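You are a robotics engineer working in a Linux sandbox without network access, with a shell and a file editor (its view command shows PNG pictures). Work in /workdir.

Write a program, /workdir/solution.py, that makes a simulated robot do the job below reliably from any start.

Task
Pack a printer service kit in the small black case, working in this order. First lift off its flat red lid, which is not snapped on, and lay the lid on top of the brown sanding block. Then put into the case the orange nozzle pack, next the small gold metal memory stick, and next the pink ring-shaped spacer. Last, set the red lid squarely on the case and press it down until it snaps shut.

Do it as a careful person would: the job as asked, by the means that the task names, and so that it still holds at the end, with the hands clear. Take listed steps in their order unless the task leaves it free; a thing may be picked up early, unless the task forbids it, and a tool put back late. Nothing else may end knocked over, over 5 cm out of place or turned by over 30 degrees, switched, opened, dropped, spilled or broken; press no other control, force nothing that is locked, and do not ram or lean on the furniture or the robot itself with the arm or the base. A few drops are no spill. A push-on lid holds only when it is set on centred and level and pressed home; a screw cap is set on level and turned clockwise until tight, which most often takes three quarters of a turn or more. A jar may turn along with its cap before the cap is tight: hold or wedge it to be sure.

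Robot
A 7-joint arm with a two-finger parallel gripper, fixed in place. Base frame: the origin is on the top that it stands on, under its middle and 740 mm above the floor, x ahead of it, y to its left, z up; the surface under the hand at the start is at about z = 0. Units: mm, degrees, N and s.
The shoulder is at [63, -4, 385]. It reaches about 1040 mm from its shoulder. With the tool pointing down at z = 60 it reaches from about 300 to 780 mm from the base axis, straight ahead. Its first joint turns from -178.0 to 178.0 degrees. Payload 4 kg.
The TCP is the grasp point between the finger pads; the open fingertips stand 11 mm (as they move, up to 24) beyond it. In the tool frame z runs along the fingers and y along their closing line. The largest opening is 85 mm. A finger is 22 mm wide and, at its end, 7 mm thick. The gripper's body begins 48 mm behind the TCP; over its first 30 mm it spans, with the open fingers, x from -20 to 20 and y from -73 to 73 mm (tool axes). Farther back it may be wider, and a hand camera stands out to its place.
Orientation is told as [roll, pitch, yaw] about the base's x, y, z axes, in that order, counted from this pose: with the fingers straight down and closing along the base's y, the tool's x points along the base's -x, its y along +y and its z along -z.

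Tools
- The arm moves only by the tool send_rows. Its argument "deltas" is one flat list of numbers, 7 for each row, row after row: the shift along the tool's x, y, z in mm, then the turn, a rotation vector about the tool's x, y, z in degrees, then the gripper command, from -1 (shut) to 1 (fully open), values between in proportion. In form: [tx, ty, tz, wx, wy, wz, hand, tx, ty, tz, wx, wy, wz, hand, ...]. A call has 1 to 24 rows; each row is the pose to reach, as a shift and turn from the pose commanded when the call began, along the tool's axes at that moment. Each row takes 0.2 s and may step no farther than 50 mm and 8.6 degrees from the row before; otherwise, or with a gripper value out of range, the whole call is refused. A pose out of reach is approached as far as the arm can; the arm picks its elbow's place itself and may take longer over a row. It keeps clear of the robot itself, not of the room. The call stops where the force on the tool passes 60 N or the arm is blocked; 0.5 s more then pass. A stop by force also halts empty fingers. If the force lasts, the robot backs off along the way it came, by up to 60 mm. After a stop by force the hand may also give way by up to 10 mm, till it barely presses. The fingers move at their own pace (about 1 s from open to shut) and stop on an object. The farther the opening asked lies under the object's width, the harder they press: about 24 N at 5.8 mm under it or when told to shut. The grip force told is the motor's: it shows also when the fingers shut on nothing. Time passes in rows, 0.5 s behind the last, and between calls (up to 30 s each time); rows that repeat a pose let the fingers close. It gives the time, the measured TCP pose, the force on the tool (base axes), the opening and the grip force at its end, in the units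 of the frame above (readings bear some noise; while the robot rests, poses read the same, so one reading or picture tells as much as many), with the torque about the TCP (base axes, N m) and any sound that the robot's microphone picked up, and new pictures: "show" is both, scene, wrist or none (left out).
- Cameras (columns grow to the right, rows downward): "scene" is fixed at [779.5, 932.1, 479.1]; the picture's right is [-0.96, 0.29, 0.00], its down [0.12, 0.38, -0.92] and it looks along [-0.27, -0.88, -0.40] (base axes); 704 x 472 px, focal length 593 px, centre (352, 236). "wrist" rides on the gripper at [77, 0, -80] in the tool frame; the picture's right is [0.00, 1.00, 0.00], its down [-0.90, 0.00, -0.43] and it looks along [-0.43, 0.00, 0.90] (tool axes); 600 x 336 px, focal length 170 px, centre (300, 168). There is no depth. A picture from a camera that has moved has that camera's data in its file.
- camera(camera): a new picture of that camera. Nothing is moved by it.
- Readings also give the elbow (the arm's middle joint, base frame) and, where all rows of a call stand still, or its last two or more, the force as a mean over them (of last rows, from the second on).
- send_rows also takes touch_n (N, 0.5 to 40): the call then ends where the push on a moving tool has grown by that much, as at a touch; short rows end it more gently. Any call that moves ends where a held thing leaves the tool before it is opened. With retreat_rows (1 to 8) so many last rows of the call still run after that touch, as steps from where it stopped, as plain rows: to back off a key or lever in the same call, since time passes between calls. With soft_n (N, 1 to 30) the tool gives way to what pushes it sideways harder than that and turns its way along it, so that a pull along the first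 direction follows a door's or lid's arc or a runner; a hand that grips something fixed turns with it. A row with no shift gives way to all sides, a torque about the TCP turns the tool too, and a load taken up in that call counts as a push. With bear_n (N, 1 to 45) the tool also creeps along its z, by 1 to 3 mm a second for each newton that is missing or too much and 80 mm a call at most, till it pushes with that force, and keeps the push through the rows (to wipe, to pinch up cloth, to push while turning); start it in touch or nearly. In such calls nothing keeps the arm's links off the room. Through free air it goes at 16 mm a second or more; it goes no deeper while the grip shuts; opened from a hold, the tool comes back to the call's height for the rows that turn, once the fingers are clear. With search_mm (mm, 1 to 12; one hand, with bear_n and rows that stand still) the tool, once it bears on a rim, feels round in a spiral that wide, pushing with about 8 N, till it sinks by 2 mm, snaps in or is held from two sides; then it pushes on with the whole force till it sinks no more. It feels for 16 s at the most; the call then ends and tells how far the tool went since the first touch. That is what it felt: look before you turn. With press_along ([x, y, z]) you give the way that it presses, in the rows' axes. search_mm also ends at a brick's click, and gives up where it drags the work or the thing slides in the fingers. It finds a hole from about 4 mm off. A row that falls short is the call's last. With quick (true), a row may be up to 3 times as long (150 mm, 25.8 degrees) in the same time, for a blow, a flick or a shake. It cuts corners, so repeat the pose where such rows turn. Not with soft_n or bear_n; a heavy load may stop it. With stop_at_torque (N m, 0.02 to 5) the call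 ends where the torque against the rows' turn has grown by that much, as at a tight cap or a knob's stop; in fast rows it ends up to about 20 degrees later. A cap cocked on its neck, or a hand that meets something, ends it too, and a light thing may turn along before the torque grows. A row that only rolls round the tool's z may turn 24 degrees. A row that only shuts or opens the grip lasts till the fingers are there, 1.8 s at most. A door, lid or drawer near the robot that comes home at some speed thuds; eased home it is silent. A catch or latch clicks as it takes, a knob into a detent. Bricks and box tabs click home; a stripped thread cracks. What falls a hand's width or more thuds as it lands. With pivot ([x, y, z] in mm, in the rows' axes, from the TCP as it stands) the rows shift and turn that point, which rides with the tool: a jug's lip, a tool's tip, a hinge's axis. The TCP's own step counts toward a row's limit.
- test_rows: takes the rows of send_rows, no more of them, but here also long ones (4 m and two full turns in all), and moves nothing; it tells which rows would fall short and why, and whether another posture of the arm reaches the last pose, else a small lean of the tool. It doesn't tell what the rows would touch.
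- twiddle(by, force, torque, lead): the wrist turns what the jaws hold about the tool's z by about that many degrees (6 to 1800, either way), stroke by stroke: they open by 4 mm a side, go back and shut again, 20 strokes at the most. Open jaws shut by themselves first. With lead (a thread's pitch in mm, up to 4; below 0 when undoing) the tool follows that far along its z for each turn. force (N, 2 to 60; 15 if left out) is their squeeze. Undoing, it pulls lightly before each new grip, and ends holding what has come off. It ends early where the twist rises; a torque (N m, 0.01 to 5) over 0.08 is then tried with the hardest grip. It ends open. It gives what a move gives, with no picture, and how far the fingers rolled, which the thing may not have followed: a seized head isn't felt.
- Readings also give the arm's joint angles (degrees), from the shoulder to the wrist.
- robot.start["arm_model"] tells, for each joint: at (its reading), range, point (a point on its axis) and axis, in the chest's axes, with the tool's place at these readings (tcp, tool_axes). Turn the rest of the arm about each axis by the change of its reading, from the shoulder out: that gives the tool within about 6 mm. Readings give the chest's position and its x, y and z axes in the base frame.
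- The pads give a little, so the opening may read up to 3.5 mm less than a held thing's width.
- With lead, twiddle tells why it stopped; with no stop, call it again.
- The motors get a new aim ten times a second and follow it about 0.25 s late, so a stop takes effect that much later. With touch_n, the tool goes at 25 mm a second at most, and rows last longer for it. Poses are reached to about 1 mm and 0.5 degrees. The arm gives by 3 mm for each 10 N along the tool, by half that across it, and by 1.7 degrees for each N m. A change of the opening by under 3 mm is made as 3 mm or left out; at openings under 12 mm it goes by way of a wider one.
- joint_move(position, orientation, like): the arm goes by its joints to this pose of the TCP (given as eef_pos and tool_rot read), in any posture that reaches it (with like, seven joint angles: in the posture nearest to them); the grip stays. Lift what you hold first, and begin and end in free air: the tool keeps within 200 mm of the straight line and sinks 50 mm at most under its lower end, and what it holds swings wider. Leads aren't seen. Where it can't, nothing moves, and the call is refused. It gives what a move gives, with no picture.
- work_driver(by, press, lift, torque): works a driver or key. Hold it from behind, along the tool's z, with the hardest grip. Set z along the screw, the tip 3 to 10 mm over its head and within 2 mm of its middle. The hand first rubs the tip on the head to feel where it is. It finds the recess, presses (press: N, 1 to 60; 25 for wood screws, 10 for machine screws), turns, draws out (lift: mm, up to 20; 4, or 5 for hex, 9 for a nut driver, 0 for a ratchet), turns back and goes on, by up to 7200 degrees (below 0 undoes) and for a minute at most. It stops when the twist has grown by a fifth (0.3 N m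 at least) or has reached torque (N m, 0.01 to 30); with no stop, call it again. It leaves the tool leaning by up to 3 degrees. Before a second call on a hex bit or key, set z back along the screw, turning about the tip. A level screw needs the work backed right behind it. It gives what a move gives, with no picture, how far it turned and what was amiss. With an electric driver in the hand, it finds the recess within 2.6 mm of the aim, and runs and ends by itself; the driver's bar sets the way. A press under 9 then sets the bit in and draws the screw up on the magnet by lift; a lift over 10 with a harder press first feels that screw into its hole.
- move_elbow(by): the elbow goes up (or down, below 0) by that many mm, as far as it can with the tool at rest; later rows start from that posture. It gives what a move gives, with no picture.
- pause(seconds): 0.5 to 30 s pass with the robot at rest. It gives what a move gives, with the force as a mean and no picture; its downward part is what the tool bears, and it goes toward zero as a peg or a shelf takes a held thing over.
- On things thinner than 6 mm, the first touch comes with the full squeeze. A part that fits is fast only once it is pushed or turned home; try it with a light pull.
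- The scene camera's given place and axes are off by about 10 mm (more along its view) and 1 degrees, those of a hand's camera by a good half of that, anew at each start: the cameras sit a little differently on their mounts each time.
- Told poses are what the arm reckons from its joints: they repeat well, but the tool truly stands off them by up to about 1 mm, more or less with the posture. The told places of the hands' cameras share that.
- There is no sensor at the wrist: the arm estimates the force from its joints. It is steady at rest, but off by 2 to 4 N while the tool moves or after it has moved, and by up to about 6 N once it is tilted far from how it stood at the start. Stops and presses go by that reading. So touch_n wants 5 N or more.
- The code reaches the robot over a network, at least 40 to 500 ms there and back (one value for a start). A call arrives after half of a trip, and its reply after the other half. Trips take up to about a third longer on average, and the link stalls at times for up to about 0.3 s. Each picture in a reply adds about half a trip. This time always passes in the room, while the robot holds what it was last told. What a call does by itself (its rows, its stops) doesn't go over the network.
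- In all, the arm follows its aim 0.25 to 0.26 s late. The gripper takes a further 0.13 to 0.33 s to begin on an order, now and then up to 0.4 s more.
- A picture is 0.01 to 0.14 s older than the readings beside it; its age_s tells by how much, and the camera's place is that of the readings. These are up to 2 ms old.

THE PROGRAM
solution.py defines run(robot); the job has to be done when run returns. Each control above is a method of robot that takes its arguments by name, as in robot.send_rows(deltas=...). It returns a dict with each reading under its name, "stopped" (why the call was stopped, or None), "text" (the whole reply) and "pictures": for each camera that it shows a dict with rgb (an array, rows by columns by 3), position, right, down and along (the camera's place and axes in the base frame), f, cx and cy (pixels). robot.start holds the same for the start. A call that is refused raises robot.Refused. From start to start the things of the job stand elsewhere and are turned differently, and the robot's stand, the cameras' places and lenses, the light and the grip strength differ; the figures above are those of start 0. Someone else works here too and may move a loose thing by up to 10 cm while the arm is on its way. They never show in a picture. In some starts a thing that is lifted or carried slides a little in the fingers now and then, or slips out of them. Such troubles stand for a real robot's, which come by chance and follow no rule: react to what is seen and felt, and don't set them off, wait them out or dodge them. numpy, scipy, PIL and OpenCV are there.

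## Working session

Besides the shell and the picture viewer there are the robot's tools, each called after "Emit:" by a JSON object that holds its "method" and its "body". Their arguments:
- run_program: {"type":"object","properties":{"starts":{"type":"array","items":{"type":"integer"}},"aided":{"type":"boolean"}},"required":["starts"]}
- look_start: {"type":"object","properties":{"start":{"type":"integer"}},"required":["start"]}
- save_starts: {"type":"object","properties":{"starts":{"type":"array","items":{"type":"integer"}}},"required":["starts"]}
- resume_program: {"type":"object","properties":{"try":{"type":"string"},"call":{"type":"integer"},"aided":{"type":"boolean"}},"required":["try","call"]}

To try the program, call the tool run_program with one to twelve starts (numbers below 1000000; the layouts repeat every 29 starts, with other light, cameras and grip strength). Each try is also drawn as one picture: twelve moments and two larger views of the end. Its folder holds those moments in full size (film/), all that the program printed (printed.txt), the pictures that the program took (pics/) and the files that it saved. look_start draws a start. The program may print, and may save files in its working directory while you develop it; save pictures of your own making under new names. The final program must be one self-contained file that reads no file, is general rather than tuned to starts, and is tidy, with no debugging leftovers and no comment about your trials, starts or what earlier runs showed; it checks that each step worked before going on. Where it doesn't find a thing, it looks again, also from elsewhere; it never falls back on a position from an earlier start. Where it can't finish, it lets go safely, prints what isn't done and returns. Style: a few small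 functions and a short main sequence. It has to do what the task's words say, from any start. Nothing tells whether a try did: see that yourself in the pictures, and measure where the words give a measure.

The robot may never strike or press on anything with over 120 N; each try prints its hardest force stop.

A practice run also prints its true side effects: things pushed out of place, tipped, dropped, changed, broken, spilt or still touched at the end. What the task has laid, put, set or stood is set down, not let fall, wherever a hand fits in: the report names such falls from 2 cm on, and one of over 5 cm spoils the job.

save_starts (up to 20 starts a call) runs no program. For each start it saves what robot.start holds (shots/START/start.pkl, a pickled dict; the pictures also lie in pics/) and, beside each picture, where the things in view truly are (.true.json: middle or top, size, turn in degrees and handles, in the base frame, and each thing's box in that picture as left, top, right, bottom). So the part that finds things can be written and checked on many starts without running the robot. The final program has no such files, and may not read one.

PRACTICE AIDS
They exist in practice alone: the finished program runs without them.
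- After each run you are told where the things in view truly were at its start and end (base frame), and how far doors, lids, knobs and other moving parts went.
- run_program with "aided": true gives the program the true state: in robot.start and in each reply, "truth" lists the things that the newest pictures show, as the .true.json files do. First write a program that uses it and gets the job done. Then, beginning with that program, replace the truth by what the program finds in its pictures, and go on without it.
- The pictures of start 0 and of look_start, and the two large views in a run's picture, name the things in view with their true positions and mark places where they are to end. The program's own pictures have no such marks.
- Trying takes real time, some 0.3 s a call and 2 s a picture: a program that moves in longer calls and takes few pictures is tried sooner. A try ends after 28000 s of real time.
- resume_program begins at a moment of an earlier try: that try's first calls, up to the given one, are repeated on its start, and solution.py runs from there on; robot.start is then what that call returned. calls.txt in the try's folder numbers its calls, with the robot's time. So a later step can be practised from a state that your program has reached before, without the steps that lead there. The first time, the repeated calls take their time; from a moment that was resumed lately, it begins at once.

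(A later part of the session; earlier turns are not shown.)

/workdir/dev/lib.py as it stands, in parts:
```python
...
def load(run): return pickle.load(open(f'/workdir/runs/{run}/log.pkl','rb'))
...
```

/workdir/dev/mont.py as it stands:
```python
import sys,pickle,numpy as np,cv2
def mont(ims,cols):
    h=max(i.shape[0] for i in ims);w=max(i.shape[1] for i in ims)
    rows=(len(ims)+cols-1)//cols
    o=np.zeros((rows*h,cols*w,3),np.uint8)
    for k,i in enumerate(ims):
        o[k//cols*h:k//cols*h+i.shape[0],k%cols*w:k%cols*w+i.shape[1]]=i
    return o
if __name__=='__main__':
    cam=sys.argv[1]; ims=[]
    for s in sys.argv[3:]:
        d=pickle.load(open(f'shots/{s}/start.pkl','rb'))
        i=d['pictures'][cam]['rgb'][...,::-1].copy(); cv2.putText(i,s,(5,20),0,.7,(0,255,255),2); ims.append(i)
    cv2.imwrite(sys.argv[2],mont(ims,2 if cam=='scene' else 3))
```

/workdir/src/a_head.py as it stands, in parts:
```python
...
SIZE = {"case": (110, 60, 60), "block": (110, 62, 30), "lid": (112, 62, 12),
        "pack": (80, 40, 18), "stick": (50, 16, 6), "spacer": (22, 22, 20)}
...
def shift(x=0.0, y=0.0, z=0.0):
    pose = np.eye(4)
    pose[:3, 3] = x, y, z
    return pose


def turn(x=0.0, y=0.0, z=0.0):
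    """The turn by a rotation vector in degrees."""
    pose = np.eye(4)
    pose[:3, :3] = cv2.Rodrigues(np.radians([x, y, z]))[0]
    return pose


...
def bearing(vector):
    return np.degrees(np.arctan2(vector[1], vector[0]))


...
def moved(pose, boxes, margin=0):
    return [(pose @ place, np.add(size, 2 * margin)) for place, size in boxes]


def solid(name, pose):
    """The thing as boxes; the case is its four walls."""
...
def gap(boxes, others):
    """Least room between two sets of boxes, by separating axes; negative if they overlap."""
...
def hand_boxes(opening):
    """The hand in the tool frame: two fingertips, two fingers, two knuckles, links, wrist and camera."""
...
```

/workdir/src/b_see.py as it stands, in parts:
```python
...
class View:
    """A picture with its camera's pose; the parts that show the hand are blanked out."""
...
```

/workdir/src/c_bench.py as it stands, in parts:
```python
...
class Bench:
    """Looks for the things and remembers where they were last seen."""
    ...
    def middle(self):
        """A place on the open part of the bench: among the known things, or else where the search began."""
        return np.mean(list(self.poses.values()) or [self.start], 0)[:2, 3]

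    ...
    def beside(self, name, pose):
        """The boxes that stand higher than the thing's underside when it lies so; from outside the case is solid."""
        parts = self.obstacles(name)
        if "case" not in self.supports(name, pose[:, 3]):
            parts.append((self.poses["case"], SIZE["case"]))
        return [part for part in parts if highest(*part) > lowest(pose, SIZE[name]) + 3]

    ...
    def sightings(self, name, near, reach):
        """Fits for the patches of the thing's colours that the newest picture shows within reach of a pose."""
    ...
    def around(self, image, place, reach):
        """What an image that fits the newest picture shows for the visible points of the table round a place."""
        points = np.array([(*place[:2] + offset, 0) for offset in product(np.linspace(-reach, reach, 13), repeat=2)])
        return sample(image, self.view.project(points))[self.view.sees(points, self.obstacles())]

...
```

View /tmp/o.png

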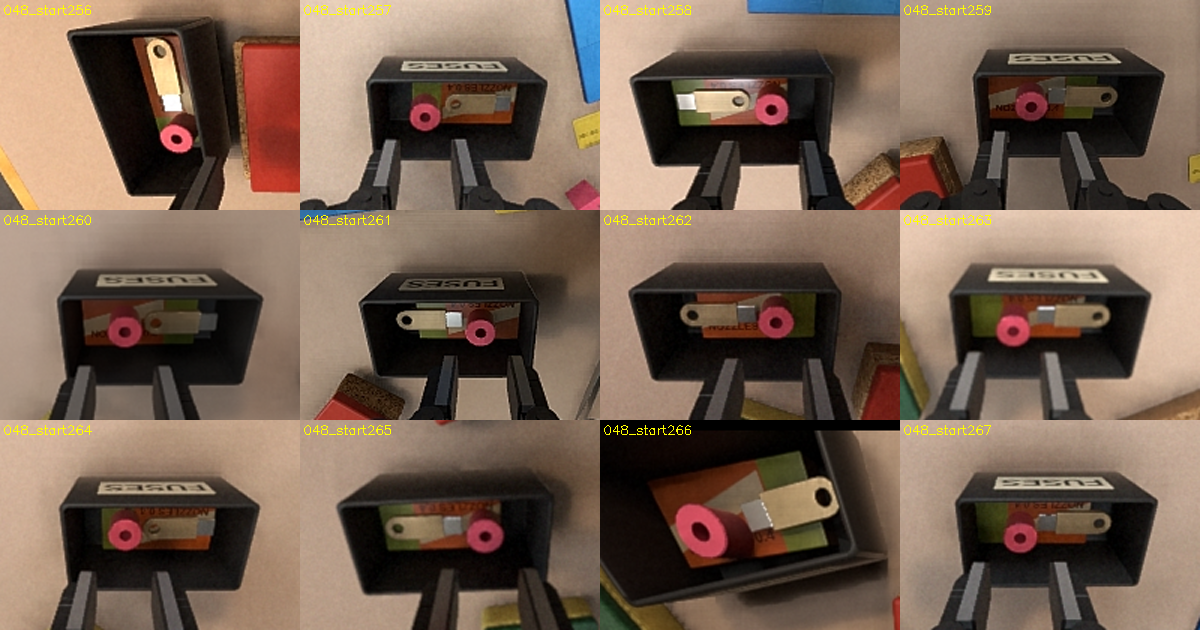

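Emit:
{"method": "run_program", "body": {"starts": [268,269,270,271,272,273,274,275,276,277,278,279]}}

```text
start 268: the program ran to its end; ended at 364 s after 186 calls; force stops 0; side effects: none; picture: runs/049_start268/film.png
truly, at the start (base frame, mm): fuse case lid middle [533.0, 204.0, 67.0], turned 149.0 degrees; sanding block middle [363.0, 115.0, 15.0], turned -50.0 degrees; nozzle pack middle [848.0, 286.0, 9.0], turned 102.0 degrees; fuse case middle [534.0, 204.0, 30.0], turned 149.0 degrees; metal memory stick middle [204.0, 392.0, 3.0], turned -143.0 degrees; pink printed spacer middle [603.0, 428.0, 10.0], turned -37.0 degrees; pink printed cube middle [588.0, -38.0, 13.0], turned 116.0 degrees; steel tweezers middle [434.0, -30.0, 4.0], turned 166.0 degrees; tweezer leaf middle [437.0, -36.0, 4.0], turned to -0.0 degrees (shut 0.0, open 4.0); stuck first layer middle [750.0, 140.0, 9.0], turned 180.0 degrees; spare build plate middle [750.0, 140.0, 3.0], turned 180.0 degrees; green printed cube middle [710.0, -15.0, 13.0], turned -143.0 degrees; grey printed bracket middle [490.0, -102.0, 18.0], turned -32.0 degrees; blue printed gear middle [585.0, -100.0, 10.0], turned 79.0 degrees; blue printed hook middle [651.0, -73.0, 8.0], turned -106.0 degrees; sponge middle [250.0, 150.0, 16.0]
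truly, at the end (base frame, mm): fuse case lid middle [534.0, 204.0, 67.0], turned 150.0 degrees; sanding block middle [363.0, 115.0, 15.0], turned -50.0 degrees; fuse case middle [534.0, 204.0, 30.0], turned 149.0 degrees; stuck first layer middle [750.0, 140.0, 9.0], turned 180.0 degrees; spare build plate middle [750.0, 140.0, 3.0], turned 180.0 degrees; pink printed cube middle [588.0, -38.0, 13.0], turned 116.0 degrees; steel tweezers middle [434.0, -30.0, 4.0], turned 166.0 degrees; tweezer leaf middle [437.0, -36.0, 4.0], turned to -0.0 degrees (shut 0.0, open 4.0); green printed cube middle [710.0, -15.0, 13.0], turned -143.0 degrees; ruler middle [750.0, 35.0, 2.0], turned 180.0 degrees; sponge middle [250.0, 150.0, 16.0]; blue printed hook middle [651.0, -73.0, 8.0], turned -106.0 degrees; grey printed bracket middle [490.0, -102.0, 18.0], turned -32.0 degrees; blue printed gear middle [585.0, -100.0, 10.0], turned 79.0 degrees; orange printed gear middle [765.0, -50.0, 10.0], turned 180.0 degrees; white printed spacer middle [698.0, -116.0, 10.0], turned 42.0 degrees
truly, parts that move: tweezer leaf turns from 0 (shut) to 4 (open) degrees: -0 at the start, -0 to -0 on the way, -0 at the end
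Trying again: the pack had to be moved first.

start 269: the program ran to its end; ended at 457 s after 231 calls; force stops 0; side effects: none; picture: runs/049_start269/film.png
truly, at the start (base frame, mm): fuse case lid middle [247.0, -525.0, 67.0], turned -171.0 degrees; sanding block middle [65.0, -272.0, 15.0], turned -63.0 degrees; nozzle pack middle [391.0, -628.0, 9.0], turned -49.0 degrees; fuse case middle [248.0, -525.0, 30.0], turned -171.0 degrees; metal memory stick middle [504.0, -494.0, 3.0], turned -143.0 degrees; pink printed spacer middle [348.0, -307.0, 10.0], turned 31.0 degrees; steel tweezers middle [20.0, -434.0, 4.0], turned 76.0 degrees; tweezer leaf middle [14.0, -437.0, 4.0], turned to -0.0 degrees (shut 0.0, open 4.0); sponge middle [200.0, -250.0, 16.0]; pink printed cube middle [12.0, -588.0, 13.0], turned 26.0 degrees; grey printed bracket middle [-52.0, -490.0, 18.0], turned -122.0 degrees; blue printed gear middle [-50.0, -585.0, 10.0], turned -11.0 degrees; wire brush middle [-68.0, -300.0, 20.0], turned 91.0 degrees; cross screwdriver middle [-120.0, -480.0, 15.0], turned 92.0 degrees; blue printed hook middle [-23.0, -651.0, 8.0], turned 164.0 degrees; green printed cube middle [35.0, -710.0, 13.0], turned 127.0 degrees
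truly, at the end (base frame, mm): fuse case lid middle [248.0, -527.0, 67.0], turned -171.0 degrees; sanding block middle [65.0, -272.0, 15.0], turned -63.0 degrees; fuse case middle [248.0, -527.0, 30.0], turned -171.0 degrees; stuck first layer middle [190.0, -750.0, 9.0], turned 90.0 degrees; spare build plate middle [190.0, -750.0, 3.0], turned 90.0 degrees; pink printed cube middle [12.0, -588.0, 13.0], turned 26.0 degrees; steel tweezers middle [20.0, -434.0, 4.0], turned 76.0 degrees; tweezer leaf middle [14.0, -437.0, 4.0], turned to -0.0 degrees (shut 0.0, open 4.0); sponge middle [200.0, -250.0, 16.0]; green printed cube middle [35.0, -710.0, 13.0], turned 127.0 degrees; ruler middle [85.0, -750.0, 2.0], turned 90.0 degrees; grey printed bracket middle [-52.0, -490.0, 18.0], turned -122.0 degrees; blue printed hook middle [-23.0, -651.0, 8.0], turned 164.0 degrees; blue printed gear middle [-50.0, -585.0, 10.0], turned -11.0 degrees; orange printed gear middle [0.0, -765.0, 10.0], turned 90.0 degrees; white printed spacer middle [-66.0, -698.0, 10.0], turned -48.0 degrees
truly, parts that move: tweezer leaf turns from 0 (shut) to 4 (open) degrees: -0 at the start, -0 to -0 on the way, -0 at the end; sliding caliper jaw slides from 0 (shut) to 150 (open) mm: 21 at the start, 21 to 21 on the way, 21 at the end
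Trying again: the pack slipped out.
Trying again: the stick slipped out.
Trying again: the stick had to be moved first.
Trying again: the stick slipped out.
Trying again: the spacer slipped out.

start 270: the program ran to its end; ended at 252 s after 142 calls; force stops 0; side effects: none; picture: runs/049_start270/film.png
truly, at the start (base frame, mm): fuse case lid middle [575.0, 199.0, 67.0], turned 90.0 degrees; sanding block middle [424.0, 96.0, 15.0], turned 44.0 degrees; nozzle pack middle [721.0, 356.0, 9.0], turned 139.0 degrees; fuse case middle [575.0, 199.0, 30.0], turned 90.0 degrees; metal memory stick middle [368.0, 260.0, 3.0], turned -103.0 degrees; pink printed spacer middle [569.0, 284.0, 10.0], turned 169.0 degrees; sponge middle [250.0, 150.0, 16.0]
truly, at the end (base frame, mm): fuse case lid middle [577.0, 198.0, 67.0], turned 90.0 degrees; sanding block middle [424.0, 96.0, 15.0], turned 44.0 degrees; fuse case middle [577.0, 199.0, 30.0], turned 90.0 degrees; stuck first layer middle [750.0, 140.0, 9.0], turned 180.0 degrees; spare build plate middle [750.0, 140.0, 3.0], turned 180.0 degrees; pink printed cube middle [588.0, -38.0, 13.0], turned 116.0 degrees; ruler middle [750.0, 35.0, 2.0], turned 180.0 degrees; green printed cube middle [710.0, -15.0, 13.0], turned -143.0 degrees; steel tweezers middle [434.0, -30.0, 4.0], turned 166.0 degrees; tweezer leaf middle [437.0, -36.0, 4.0], turned to -0.0 degrees (shut 0.0, open 4.0); blue printed hook middle [651.0, -73.0, 8.0], turned -106.0 degrees; blue printed gear middle [585.0, -100.0, 10.0], turned 79.0 degrees; grey printed bracket middle [490.0, -102.0, 18.0], turned -32.0 degrees; orange printed gear middle [765.0, -50.0, 10.0], turned 180.0 degrees; sponge middle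 [250.0, 150.0, 16.0]; orange printed star middle [818.0, -19.0, 6.0], turned 153.0 degrees
truly, parts that move: tweezer leaf turns from 0 (shut) to 4 (open) degrees: -0 at the start, -0 to -0 on the way, -0 at the end

start 271: the program ran to its end; ended at 261 s after 142 calls; force stops 0; side effects: none; picture: runs/049_start271/film.png
truly, at the start (base frame, mm): fuse case lid middle [424.0, 225.0, 67.0], turned -134.0 degrees; sanding block middle [519.0, 73.0, 15.0], turned -79.0 degrees; nozzle pack middle [505.0, 411.0, 9.0], turned 3.0 degrees; fuse case middle [425.0, 225.0, 30.0], turned -134.0 degrees; metal memory stick middle [341.0, 424.0, 3.0], turned 150.0 degrees; pink printed spacer middle [406.0, 320.0, 10.0], turned -36.0 degrees; sponge middle [250.0, 150.0, 16.0]
truly, at the end (base frame, mm): fuse case lid middle [423.0, 226.0, 67.0], turned -135.0 degrees; sanding block middle [520.0, 73.0, 15.0], turned -79.0 degrees; fuse case middle [423.0, 226.0, 30.0], turned -134.0 degrees; sponge middle [250.0, 150.0, 16.0]; steel tweezers middle [434.0, -30.0, 4.0], turned 166.0 degrees; tweezer leaf middle [437.0, -36.0, 4.0], turned to -0.0 degrees (shut 0.0, open 4.0); pink printed cube middle [588.0, -38.0, 13.0], turned 116.0 degrees; grey printed bracket middle [490.0, -102.0, 18.0], turned -32.0 degrees; stuck first layer middle [750.0, 140.0, 9.0], turned 180.0 degrees; spare build plate middle [750.0, 140.0, 3.0], turned 180.0 degrees; blue printed gear middle [585.0, -100.0, 10.0], turned 79.0 degrees; wire brush middle [300.0, -118.0, 20.0], turned -179.0 degrees; green printed cube middle [710.0, -15.0, 13.0], turned -143.0 degrees; blue printed hook middle [651.0, -73.0, 8.0], turned -106.0 degrees; ruler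 middle [750.0, 35.0, 2.0], turned 180.0 degrees; cross screwdriver middle [480.0, -170.0, 15.0], turned -178.0 degrees
truly, parts that move: tweezer leaf turns from 0 (shut) to 4 (open) degrees: -0 at the start, -0 to -0 on the way, -0 at the end

start 272: the program ran to its end; ended at 350 s after 161 calls; force stops 0; side effects: none; picture: runs/049_start272/film.png
truly, at the start (base frame, mm): fuse case lid middle [407.0, 157.0, 67.0], turned -122.0 degrees; sanding block middle [533.0, 16.0, 15.0], turned -175.0 degrees; nozzle pack middle [650.0, 354.0, 9.0], turned -92.0 degrees; fuse case middle [407.0, 157.0, 30.0], turned -122.0 degrees; metal memory stick middle [342.0, 295.0, 3.0], turned 138.0 degrees; pink printed spacer middle [567.0, 298.0, 10.0], turned 72.0 degrees; cross screwdriver middle [480.0, -220.0, 15.0], turned -178.0 degrees; grey printed bracket middle [490.0, -152.0, 18.0], turned -32.0 degrees; blue printed gear middle [585.0, -150.0, 10.0], turned 79.0 degrees; parts bin middle [465.0, -385.0, 63.0], turned 180.0 degrees; pink printed cube middle [588.0, -88.0, 13.0], turned 116.0 degrees; steel tweezers middle [434.0, -80.0, 4.0], turned 166.0 degrees; tweezer leaf middle [437.0, -86.0, 4.0], turned to -0.0 degrees (shut 0.0, open 4.0); screw bin middle [630.0, -385.0, 63.0], turned 180.0 degrees; hex key middle [670.0, -215.0, 3.0], turned -175.0 degrees; blue printed hook middle [651.0, -123.0, 8.0], turned -106.0 degrees
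truly, at the end (base frame, mm): fuse case lid middle [405.0, 157.0, 66.0], turned -122.0 degrees; sanding block middle [534.0, 16.0, 15.0], turned -175.0 degrees; fuse case middle [405.0, 157.0, 30.0], turned -122.0 degrees; sponge middle [250.0, 100.0, 16.0]; tweezer leaf middle [437.0, -86.0, 4.0], turned to -0.0 degrees (shut 0.0, open 4.0); steel tweezers middle [434.0, -80.0, 4.0], turned 166.0 degrees; pink printed cube middle [588.0, -88.0, 13.0], turned 116.0 degrees; grey printed bracket middle [490.0, -152.0, 18.0], turned -32.0 degrees; wire brush middle [300.0, -168.0, 20.0], turned -179.0 degrees; stuck first layer middle [750.0, 90.0, 9.0], turned 180.0 degrees; spare build plate middle [750.0, 90.0, 3.0], turned 180.0 degrees; blue printed gear middle [585.0, -150.0, 10.0], turned 79.0 degrees; green printed cube middle [710.0, -65.0, 13.0], turned -143.0 degrees; blue printed hook middle [651.0, -123.0, 8.0], turned -106.0 degrees; cross screwdriver middle [480.0, -220.0, 15.0], turned -178.0 degrees; ruler middle [750.0, -15.0, 2.0], turned 180.0 degrees
truly, parts that move: tweezer leaf turns from 0 (shut) to 4 (open) degrees: -0 at the start, -0 to -0 on the way, -0 at the end
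Trying again: the fingers missed the pack.
Trying again: the pack has moved.

start 273: the program ran to its end; ended at 272 s after 154 calls; force stops 0; side effects: none; picture: runs/049_start273/film.png
truly, at the start (base frame, mm): fuse case lid middle [449.0, 253.0, 67.0], turned 180.0 degrees; sanding block middle [295.0, -31.0, 15.0], turned -91.0 degrees; nozzle pack middle [749.0, 399.0, 9.0], turned -2.0 degrees; fuse case middle [450.0, 253.0, 30.0], turned 180.0 degrees; metal memory stick middle [145.0, 336.0, 3.0], turned -83.0 degrees; pink printed spacer middle [347.0, 300.0, 10.0], turned 32.0 degrees; sponge middle [250.0, 100.0, 16.0]
truly, at the end (base frame, mm): fuse case lid middle [449.0, 253.0, 67.0], turned -180.0 degrees; sanding block middle [295.0, -31.0, 15.0], turned -91.0 degrees; fuse case middle [449.0, 253.0, 30.0], turned -180.0 degrees; sponge middle [250.0, 100.0, 16.0]; steel tweezers middle [434.0, -80.0, 4.0], turned 166.0 degrees; tweezer leaf middle [437.0, -86.0, 4.0], turned to -0.0 degrees (shut 0.0, open 4.0); stuck first layer middle [750.0, 90.0, 9.0], turned 180.0 degrees; spare build plate middle [750.0, 90.0, 3.0], turned 180.0 degrees; pink printed cube middle [588.0, -88.0, 13.0], turned 116.0 degrees; grey printed bracket middle [490.0, -152.0, 18.0], turned -32.0 degrees; ruler middle [750.0, -15.0, 2.0], turned 180.0 degrees; green printed cube middle [710.0, -65.0, 13.0], turned -143.0 degrees
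truly, parts that move: tweezer leaf turns from 0 (shut) to 4 (open) degrees: -0 at the start, -0 to -0 on the way, -0 at the end

start 274: the program ran to its end; ended at 276 s after 148 calls; force stops 0; side effects: none; picture: runs/049_start274/film.png
truly, at the start (base frame, mm): fuse case lid middle [398.0, 232.0, 67.0], turned -61.0 degrees; sanding block middle [432.0, 93.0, 15.0], turned -139.0 degrees; nozzle pack middle [731.0, 426.0, 9.0], turned 152.0 degrees; fuse case middle [397.0, 232.0, 30.0], turned -61.0 degrees; metal memory stick middle [252.0, 233.0, 3.0], turned -23.0 degrees; pink printed spacer middle [573.0, 331.0, 10.0], turned -132.0 degrees; sponge middle [250.0, 150.0, 16.0]; steel tweezers middle [434.0, -30.0, 4.0], turned 166.0 degrees; tweezer leaf middle [437.0, -36.0, 4.0], turned to -0.0 degrees (shut 0.0, open 4.0); stuck first layer middle [750.0, 140.0, 9.0], turned 180.0 degrees; spare build plate middle [750.0, 140.0, 3.0], turned 180.0 degrees
truly, at the end (base frame, mm): fuse case lid middle [397.0, 232.0, 67.0], turned -61.0 degrees; sanding block middle [432.0, 93.0, 15.0], turned -139.0 degrees; fuse case middle [397.0, 232.0, 30.0], turned -61.0 degrees; sponge middle [250.0, 150.0, 16.0]; tweezer leaf middle [437.0, -36.0, 4.0], turned to -0.0 degrees (shut 0.0, open 4.0); steel tweezers middle [434.0, -30.0, 4.0], turned 166.0 degrees; pink printed cube middle [588.0, -38.0, 13.0], turned 116.0 degrees; grey printed bracket middle [490.0, -102.0, 18.0], turned -32.0 degrees; stuck first layer middle [750.0, 140.0, 9.0], turned 180.0 degrees; wire brush middle [300.0, -118.0, 20.0], turned -179.0 degrees; spare build plate middle [750.0, 140.0, 3.0], turned 180.0 degrees; blue printed gear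 middle [585.0, -100.0, 10.0], turned 79.0 degrees; green printed cube middle [710.0, -15.0, 13.0], turned -143.0 degrees; blue printed hook middle [651.0, -73.0, 8.0], turned -106.0 degrees; ruler middle [750.0, 35.0, 2.0], turned 180.0 degrees; cross screwdriver middle [480.0, -170.0, 15.0], turned -178.0 degrees
truly, parts that move: tweezer leaf turns from 0 (shut) to 4 (open) degrees: -0 at the start, -0 to -0 on the way, -0 at the end

start 275: the program ran to its end; ended at 321 s after 165 calls; force stops 0; side effects: none; picture: runs/049_start275/film.png
truly, at the start (base frame, mm): fuse case lid middle [378.0, 184.0, 67.0], turned 159.0 degrees; sanding block middle [547.0, 140.0, 15.0], turned -89.0 degrees; nozzle pack middle [566.0, 395.0, 9.0], turned 103.0 degrees; fuse case middle [379.0, 184.0, 30.0], turned 159.0 degrees; metal memory stick middle [132.0, 309.0, 3.0], turned 81.0 degrees; pink printed spacer middle [424.0, 399.0, 10.0], turned -171.0 degrees; pink printed cube middle [588.0, 12.0, 13.0], turned 116.0 degrees; steel tweezers middle [434.0, 20.0, 4.0], turned 166.0 degrees; grey printed bracket middle [490.0, -52.0, 18.0], turned -32.0 degrees; blue printed gear middle [585.0, -50.0, 10.0], turned 79.0 degrees; tweezer leaf middle [437.0, 14.0, 4.0], turned to -0.0 degrees (shut 0.0, open 4.0); blue printed hook middle [651.0, -23.0, 8.0], turned -106.0 degrees; green printed cube middle [710.0, 35.0, 13.0], turned -143.0 degrees; cross screwdriver middle [480.0, -120.0, 15.0], turned -178.0 degrees; white printed spacer middle [698.0, -66.0, 10.0], turned 42.0 degrees; orange filament spool middle [610.0, -330.0, 453.0], turned -140.0 degrees
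truly, at the end (base frame, mm): fuse case lid middle [377.0, 184.0, 67.0], turned 159.0 degrees; sanding block middle [548.0, 140.0, 15.0], turned -89.0 degrees; fuse case middle [376.0, 183.0, 30.0], turned 159.0 degrees; sponge middle [250.0, 200.0, 16.0]; tweezer leaf middle [437.0, 14.0, 4.0], turned to -0.0 degrees (shut 0.0, open 4.0); steel tweezers middle [434.0, 20.0, 4.0], turned 166.0 degrees; grey printed bracket middle [490.0, -52.0, 18.0], turned -32.0 degrees; wire brush middle [300.0, -68.0, 20.0], turned -179.0 degrees; pink printed cube middle [588.0, 12.0, 13.0], turned 116.0 degrees; blue printed gear middle [585.0, -50.0, 10.0], turned 79.0 degrees; cross screwdriver middle [480.0, -120.0, 15.0], turned -178.0 degrees; blue printed hook middle [651.0, -23.0, 8.0], turned -106.0 degrees; pliers middle [259.0, -162.0, 8.0], turned 180.0 degrees; green printed cube middle [710.0, 35.0, 13.0], turned -143.0 degrees; microfibre cloth middle [23.0, 105.0, 3.0], its own corners [[174.0, 272.0, 3.0], [-142.0, 255.0, 4.0], [-128.0, -61.0, 3.0], [190.0, -46.0, 5.0]], 100% lying open; stuck first layer middle [750.0, 190.0, 9.0], turned 180.0 degrees
truly, parts that move: tweezer leaf turns from 0 (shut) to 4 (open) degrees: -0 at the start, -0 to -0 on the way, -0 at the end
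Trying again: the pack slipped out.

start 276: the program ran to its end; ended at 288 s after 144 calls; force stops 0; side effects: none; picture: runs/049_start276/film.png
truly, at the start (base frame, mm): fuse case lid middle [449.0, 281.0, 67.0], turned 180.0 degrees; sanding block middle [528.0, 112.0, 15.0], turned -10.0 degrees; nozzle pack middle [447.0, 370.0, 9.0], turned -131.0 degrees; fuse case middle [450.0, 281.0, 30.0], turned 180.0 degrees; metal memory stick middle [345.0, 182.0, 3.0], turned -56.0 degrees; pink printed spacer middle [237.0, 388.0, 10.0], turned -34.0 degrees; sponge middle [250.0, 150.0, 16.0]
truly, at the end (base frame, mm): fuse case lid middle [448.0, 283.0, 67.0], turned -180.0 degrees; sanding block middle [528.0, 112.0, 15.0], turned -10.0 degrees; fuse case middle [448.0, 283.0, 30.0], turned -180.0 degrees; sponge middle [250.0, 150.0, 16.0]; steel tweezers middle [434.0, -30.0, 4.0], turned 166.0 degrees; tweezer leaf middle [437.0, -36.0, 4.0], turned to -0.0 degrees (shut 0.0, open 4.0); stuck first layer middle [750.0, 140.0, 9.0], turned 180.0 degrees; spare build plate middle [750.0, 140.0, 3.0], turned 180.0 degrees; pink printed cube middle [588.0, -38.0, 13.0], turned 116.0 degrees; grey printed bracket middle [490.0, -102.0, 18.0], turned -32.0 degrees; ruler middle [750.0, 35.0, 2.0], turned 180.0 degrees; green printed cube middle [710.0, -15.0, 13.0], turned -143.0 degrees; blue printed gear middle [585.0, -100.0, 10.0], turned 79.0 degrees; blue printed hook middle [651.0, -73.0, 8.0], turned -106.0 degrees
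truly, parts that move: tweezer leaf turns from 0 (shut) to 4 (open) degrees: -0 at the start, -0 to -0 on the way, -0 at the end

start 277: the program ran to its end; ended at 254 s after 144 calls; force stops 0; side effects: none; picture: runs/049_start277/film.png
truly, at the start (base frame, mm): fuse case lid middle [449.0, 348.0, 67.0], turned 180.0 degrees; sanding block middle [376.0, 160.0, 15.0], turned 121.0 degrees; nozzle pack middle [576.0, 305.0, 9.0], turned 78.0 degrees; fuse case middle [450.0, 348.0, 30.0], turned 180.0 degrees; metal memory stick middle [237.0, 403.0, 3.0], turned -49.0 degrees; pink printed spacer middle [499.0, 521.0, 10.0], turned 46.0 degrees; insulating tape middle [280.0, -270.0, 430.0], turned 180.0 degrees; masking tape middle [390.0, -330.0, 433.0], turned 180.0 degrees; grey printed bracket middle [490.0, -52.0, 18.0], turned -32.0 degrees; steel tweezers middle [434.0, 20.0, 4.0], turned 166.0 degrees; tweezer leaf middle [437.0, 14.0, 4.0], turned to -0.0 degrees (shut 0.0, open 4.0); pink printed cube middle [588.0, 12.0, 13.0], turned 116.0 degrees; cross screwdriver middle [480.0, -120.0, 15.0], turned -178.0 degrees; blue printed gear middle [585.0, -50.0, 10.0], turned 79.0 degrees; wire brush middle [300.0, -68.0, 20.0], turned -179.0 degrees; blue printed hook middle [651.0, -23.0, 8.0], turned -106.0 degrees
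truly, at the end (base frame, mm): fuse case lid middle [450.0, 349.0, 67.0], turned -180.0 degrees; sanding block middle [376.0, 160.0, 15.0], turned 121.0 degrees; fuse case middle [450.0, 349.0, 30.0], turned -180.0 degrees; sponge middle [250.0, 200.0, 16.0]; steel tweezers middle [434.0, 20.0, 4.0], turned 166.0 degrees; tweezer leaf middle [437.0, 14.0, 4.0], turned to -0.0 degrees (shut 0.0, open 4.0); stuck first layer middle [750.0, 190.0, 9.0], turned 180.0 degrees; spare build plate middle [750.0, 190.0, 3.0], turned 180.0 degrees; pink printed cube middle [588.0, 12.0, 13.0], turned 116.0 degrees; grey printed bracket middle [490.0, -52.0, 18.0], turned -32.0 degrees; ruler middle [750.0, 85.0, 2.0], turned 180.0 degrees; green printed cube middle [710.0, 35.0, 13.0], turned -143.0 degrees
truly, parts that move: tweezer leaf turns from 0 (shut) to 4 (open) degrees: -0 at the start, -0 to -0 on the way, -0 at the end

start 278: the program ran to its end; ended at 278 s after 146 calls; force stops 0; side effects: none; picture: runs/049_start278/film.png
truly, at the start (base frame, mm): fuse case lid middle [378.0, 235.0, 67.0], turned 43.0 degrees; sanding block middle [415.0, 87.0, 15.0], turned 95.0 degrees; nozzle pack middle [517.0, 104.0, 9.0], turned -169.0 degrees; fuse case middle [378.0, 235.0, 30.0], turned 43.0 degrees; metal memory stick middle [140.0, 326.0, 3.0], turned -94.0 degrees; pink printed spacer middle [152.0, 425.0, 10.0], turned 105.0 degrees; sponge middle [250.0, 150.0, 16.0]; stuck first layer middle [750.0, 140.0, 9.0], turned 180.0 degrees; steel tweezers middle [434.0, -30.0, 4.0], turned 166.0 degrees; tweezer leaf middle [437.0, -36.0, 4.0], turned to -0.0 degrees (shut 0.0, open 4.0); spare build plate middle [750.0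, 140.0, 3.0], turned 180.0 degrees; pink printed cube middle [588.0, -38.0, 13.0], turned 116.0 degrees
truly, at the end (base frame, mm): fuse case lid middle [379.0, 235.0, 67.0], turned 43.0 degrees; sanding block middle [415.0, 87.0, 15.0], turned 95.0 degrees; fuse case middle [379.0, 235.0, 30.0], turned 43.0 degrees; sponge middle [250.0, 150.0, 16.0]; tweezer leaf middle [437.0, -36.0, 4.0], turned to -0.0 degrees (shut 0.0, open 4.0); steel tweezers middle [434.0, -30.0, 4.0], turned 166.0 degrees; pink printed cube middle [588.0, -38.0, 13.0], turned 116.0 degrees; grey printed bracket middle [490.0, -102.0, 18.0], turned -32.0 degrees; wire brush middle [300.0, -118.0, 20.0], turned -179.0 degrees; spare build plate middle [750.0, 140.0, 3.0], turned 180.0 degrees; blue printed gear middle [585.0, -100.0, 10.0], turned 79.0 degrees; microfibre cloth middle [23.0, 55.0, 3.0], its own corners [[174.0, 222.0, 3.0], [-142.0, 205.0, 4.0], [-128.0, -111.0, 3.0], [190.0, -96.0, 5.0]], 100% lying open; blue printed hook middle [651.0, -73.0, 8.0], turned -106.0 degrees
truly, parts that move: tweezer leaf turns from 0 (shut) to 4 (open) degrees: -0 at the start, -0 to -0 on the way, -0 at the end

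start 279: the program ran to its end; ended at 302 s after 157 calls; force stops 0; side effects: none; picture: runs/049_start279/film.png
truly, at the start (base frame, mm): fuse case lid middle [500.0, 236.0, 67.0], turned 65.0 degrees; sanding block middle [381.0, 142.0, 15.0], turned 100.0 degrees; nozzle pack middle [645.0, 449.0, 9.0], turned -170.0 degrees; fuse case middle [500.0, 236.0, 30.0], turned 66.0 degrees; metal memory stick middle [482.0, 363.0, 3.0], turned 58.0 degrees; pink printed spacer middle [236.0, 243.0, 10.0], turned 23.0 degrees; pink printed cube middle [588.0, -38.0, 13.0], turned 116.0 degrees; grey printed bracket middle [490.0, -102.0, 18.0], turned -32.0 degrees; blue printed gear middle [585.0, -100.0, 10.0], turned 79.0 degrees; cross screwdriver middle [480.0, -170.0, 15.0], turned -178.0 degrees; steel tweezers middle [434.0, -30.0, 4.0], turned 166.0 degrees; tweezer leaf middle [437.0, -36.0, 4.0], turned to -0.0 degrees (shut 0.0, open 4.0); blue printed hook middle [651.0, -73.0, 8.0], turned -106.0 degrees; hex key middle [670.0, -165.0, 3.0], turned -175.0 degrees; white printed spacer middle [698.0, -116.0, 10.0], turned 42.0 degrees; green printed cube middle [710.0, -15.0, 13.0], turned -143.0 degrees
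truly, at the end (base frame, mm): fuse case lid middle [501.0, 238.0, 67.0], turned 66.0 degrees; sanding block middle [381.0, 142.0, 15.0], turned 100.0 degrees; fuse case middle [501.0, 237.0, 30.0], turned 66.0 degrees; sponge middle [250.0, 150.0, 16.0]; stuck first layer middle [750.0, 140.0, 9.0], turned 180.0 degrees; spare build plate middle [750.0, 140.0, 3.0], turned 180.0 degrees; steel tweezers middle [434.0, -30.0, 4.0], turned 166.0 degrees; tweezer leaf middle [437.0, -36.0, 4.0], turned to -0.0 degrees (shut 0.0, open 4.0); pink printed cube middle [588.0, -38.0, 13.0], turned 116.0 degrees; ruler middle [750.0, 35.0, 2.0], turned 180.0 degrees; green printed cube middle [710.0, -15.0, 13.0], turned -143.0 degrees; grey printed bracket middle [490.0, -102.0, 18.0], turned -32.0 degrees; blue printed hook middle [651.0, -73.0, 8.0], turned -106.0 degrees; blue printed gear middle [585.0, -100.0, 10.0], turned 79.0 degrees; orange printed gear middle [765.0, -50.0, 10.0], turned 180.0 degrees; white printed spacer middle [698.0, -116.0, 10.0], turned 42.0 degrees
truly, parts that move: tweezer leaf turns from 0 (shut) to 4 (open) degrees: -0 at the start, -0 to -0 on the way, -0 at the end
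```

```bash
cd /workdir; python3 dev/contents2.py 049; cat runs/04[789]_*/printed.txt | cut -c1-120 | sort | uniq -c | sort -rn | head -30; grep -l "slipped" runs/04[789]_*/printed.txt | wc -l
```

```text
      5 Trying again: the pack slipped out.
      4 Trying again: the stick slipped out.
      3 Trying again: the pack has moved.
      3 Trying again: the fingers missed the pack.
      2 Trying again: the stick had to be moved first.
      2 Trying again: the spacer slipped out.
      2 Trying again: the lid slipped out.
      1 Trying again: the stick has moved.
      1 Trying again: the spacer has moved.
      1 Trying again: the pack had to be moved first.
      1 Trying again: the lid had to be moved first.
      1 Trying again: the fingers missed the stick.
      1 Trying again: the fingers missed the spacer.
8
```

View /tmp/o.png

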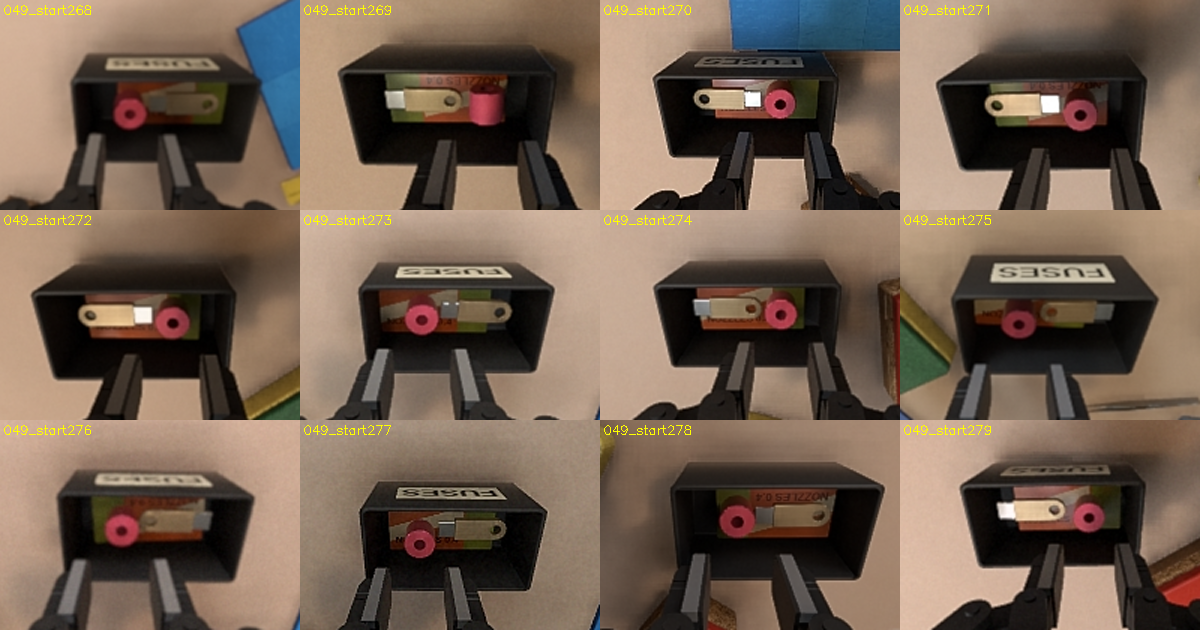

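View /workdir/runs/049_start269/film.png

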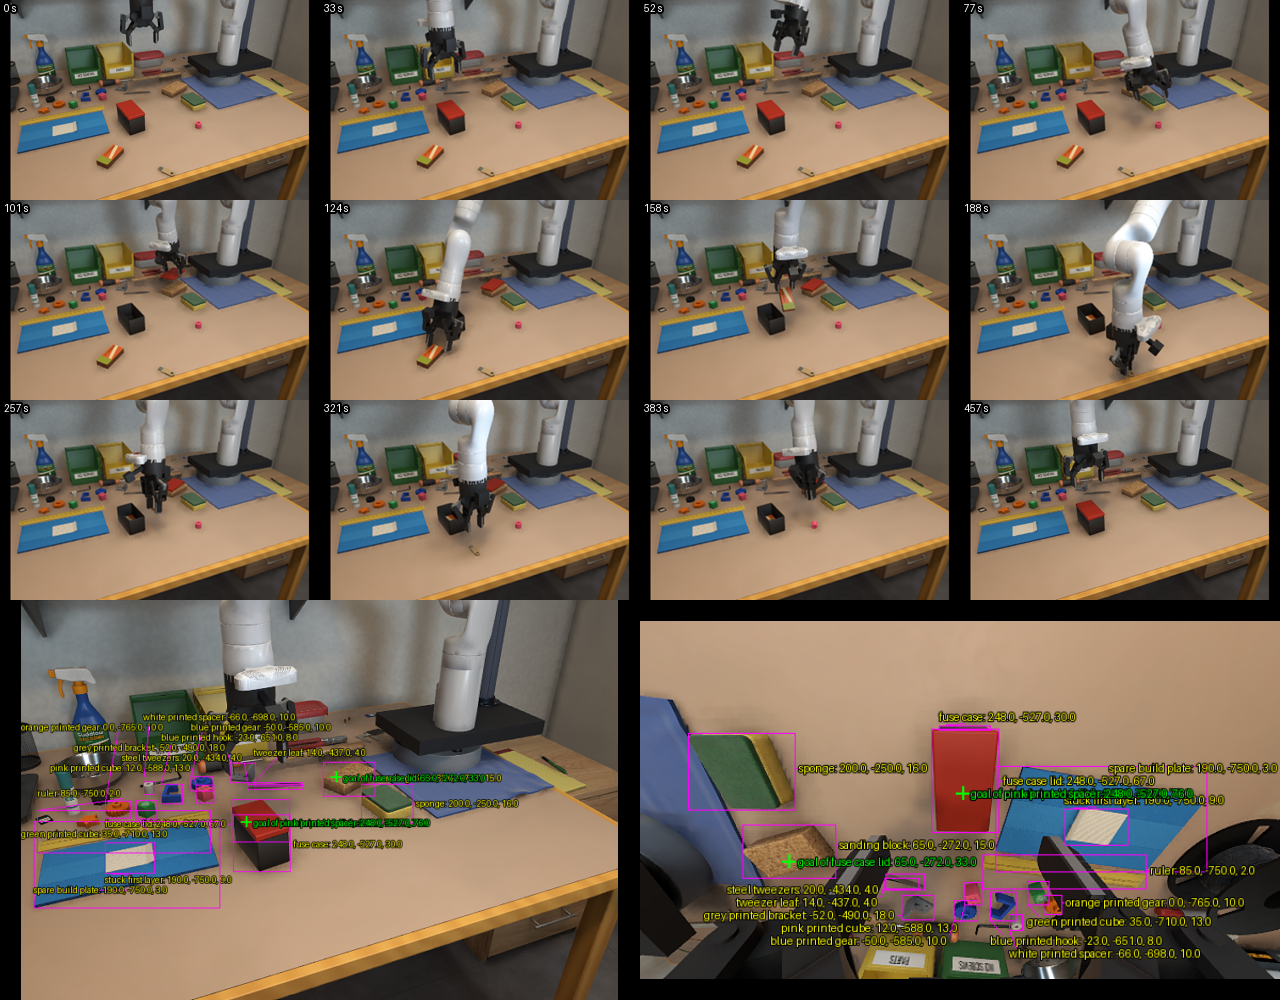

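```bash
cd /workdir; cat dev/lib.py | head -60; cat dev/ed.py; cat dev/inject.py
```

```text
import sys,time,pickle,json,glob,types,os
sys.path.insert(0,'/workdir/dev')
from mont import mont
exec(''.join(open(f'/workdir/src/{f}.py').read() for f in('a_head','b_see','c_bench','d_plan','e_job')))
cv2.setNumThreads(1)
NAMES={'fuse case lid':'lid','fuse case':'case','sanding block':'block','nozzle pack':'pack','metal memory stick':'stick','pink printed spacer':'spacer'}
def load(run): return pickle.load(open(f'/workdir/runs/{run}/log.pkl','rb'))
def tpose(t): return shift(*t['centre'])@turn(z=t.get('yaw',0))
def mkview(e,mount=None):
    return View(e['pic'],e['mount'] if mount is None else mount,moved(e['tool'],hand_boxes(e['opening'])[:7],1))
def mkbench(e):
    arm=types.SimpleNamespace(tool=e['tool'],opening=e['opening'],load=e['load'],dropped=set()); b=Bench(arm); b.poses=dict(e['poses']); b.mount=e['mount']; b.view=mkview(e); return b
def overlay(pic,v,name,pose,scr=(),S=300,text='',pad=10,marks=True):
    px=v.project(apply(pose,np.vstack(PARTS[name]))); c=(px.min(0)+px.max(0))/2; r=max(np.ptp(px,axis=0))/2+pad; k=S/2/r
    A=np.array([[k,0,S/2-c[0]*k],[0,k,S/2-c[1]*k]])
    im=cv2.warpAffine(pic['rgb'][...,::-1].copy(),A,(S,S),flags=cv2.INTER_CUBIC)
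    if marks:
        p,n,d,w=v.match(name,pose,2,scr); q=v.project(apply(pose,p))
        for a,m,dd in zip(q,n,d):
            b=a+m*(dd-a@m)
            cv2.circle(im,tuple(((a-c)*k+S/2).astype(int)),1,(0,255,0),-1); cv2.circle(im,tuple(((b-c)*k+S/2).astype(int)),1,(255,0,255),-1)
    cv2.putText(im,text,(3,14),0,.42,(0,255,255),1)
    return im
def rep(p,*pairs):
    p='/workdir/'+p; s=open(p).read()
    for a,b in pairs:
        assert s.count(a)==1,(p,a,s.count(a))
        s=s.replace(a,b)
    open(p,'w').write(s)
def between(p,a,b,new):
    p='/workdir/'+p; s=open(p).read(); i=s.index(a); j=s.index(b,i) if b else len(s); open(p,'w').write(s[:i]+new+s[j:])
A,B,C,D,J,DBG='src/a_head.py','src/b_see.py','src/c_bench.py','src/d_plan.py','src/e_job.py','dev/debug.py'

import random
_rng = random.Random(); _plan = {'load': None, 'left': {}}
_swing = Arm.swing
def _drop_swing(arm, tool, joints, halvings=4):
    if arm.load and arm.taken_at is not _plan['load']:
        _plan['load'] = arm.taken_at; n = arm.load[0]; _plan['left'].setdefault(n, DROPS.get(n, 0))
        _plan['at'] = _rng.choice((0, 0, 1)) if _plan['left'][n] else -1
    if arm.load and halvings == 4:
        _plan['at'] -= 1
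        if _plan['at'] == -1:
            n = arm.load[0]; _plan['left'][n] -= 1
            s = _rng.random(); j = arm.joints + s * (joints - arm.joints); t = arm.above(tool_at(j))
            u = shift(*((arm.tool * (1 - s) + tool * s - t) @ arm.load[1])[:2, 3]) @ t; t = u if strain(u) < np.inf else arm.tool
            _swing(arm, t, posture(t, j), 3)
            say('DROP', n, (arm.tool @ arm.load[1])[:3, 3].round())
            arm.robot.send_rows(deltas=[0] * 6 + [min(1, 2 * (arm.opening + 8) / OPEN - 1)])
            arm.note(arm.robot.send_rows(deltas=[0] * 6 + [-1]))
    return _swing(arm, tool, joints, halvings)
Arm.swing = _drop_swing
DROPS = dict(lid=1, pack=2, stick=1, spacer=1)
```

```bash
cd /workdir; cat > /tmp/t.py <<'E'
import sys; sys.path.insert(0,'/workdir/dev')
from lib import *
def view(n):
    f=f'/workdir/runs/047_start245/pics/{n}_wrist'; j=json.load(open(f+'.json')); j['rgb']=cv2.imread(f+'.png')[...,::-1]
    r,dn,al=(np.array(j[k]) for k in('right','down','along'))
    tx=-0.9*dn-0.43*al; tz=-0.43*dn+0.9*al; T=np.eye(4); T[:3,0]=tx; T[:3,1]=r; T[:3,2]=tz; T[:3,3]=np.array(j['position'])-77*tx+80*tz
    return View(j,np.eye(4),moved(T,hand_boxes(85)[:7],1)),T,j
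v,T,j=view(179)
arm=types.SimpleNamespace(tool=T,opening=85,load=None,dropped={'lid'}); b=Bench(arm); b.view=v; b.taken={'lid'}
b.poses={'case':shift(398,232,30)@turn(z=-61),'block':shift(432,93,15)@turn(z=-139)}
fit=max(b.sightings('lid',b.poses['case'],300),key=lambda f:f.score); print(fit.score,fit.pose[:3,3],bearing(fit.pose[:,0]))
pose=b.poses['lid']=fit.pose; name='lid'
for n in(182,179):
    b.view=view(n)[0]
    others=b.beside(name,pose)
    for h in range(0,360,20):
        st=shift(*45*turn(z=h)[:2,0]); g=min(gap(solid(name,st@pose),others),25)
        if g<0: continue
        c=b.around(1-b.view.masks['bare'],(st@pose)[:,3],SIZE[name][0]/2+15)
        sp=gap(solid(name,st@pose),[(shift(250,150,16),(90,60,32))])
        print(n,h,round(g,1),round(norm((st@pose)[:2,3]-b.middle())/20,1),len(c),round(c.sum(),1),'sponge gap',round(sp))
E
OMP_NUM_THREADS=1 python3 /tmp/t.py
```

```text
0.9896219611011623 [348.93897929 184.69528585   6.        ] 119.61976875186586
182 120 5.0 4.3 95 79.4 sponge gap 18
182 140 20.4 4.5 100 80.0 sponge gap 3
182 160 25 4.6 105 78.2 sponge gap -11
182 180 25 4.5 107 80.0 sponge gap -12
182 200 25 4.3 105 72.1 sponge gap -12
182 220 25 4.0 104 71.2 sponge gap -12
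182 240 17.0 3.5 104 71.6 sponge gap -12
182 260 3.4 3.0 101 65.2 sponge gap -9
179 120 5.0 4.3 95 53.9 sponge gap 18
179 140 20.4 4.5 98 56.1 sponge gap 3
179 160 25 4.6 103 61.5 sponge gap -11
179 180 25 4.5 107 69.9 sponge gap -12
179 200 25 4.3 108 75.3 sponge gap -12
179 220 25 4.0 109 77.8 sponge gap -12
179 240 17.0 3.5 107 72.6 sponge gap -12
179 260 3.4 3.0 102 62.9 sponge gap -9
```

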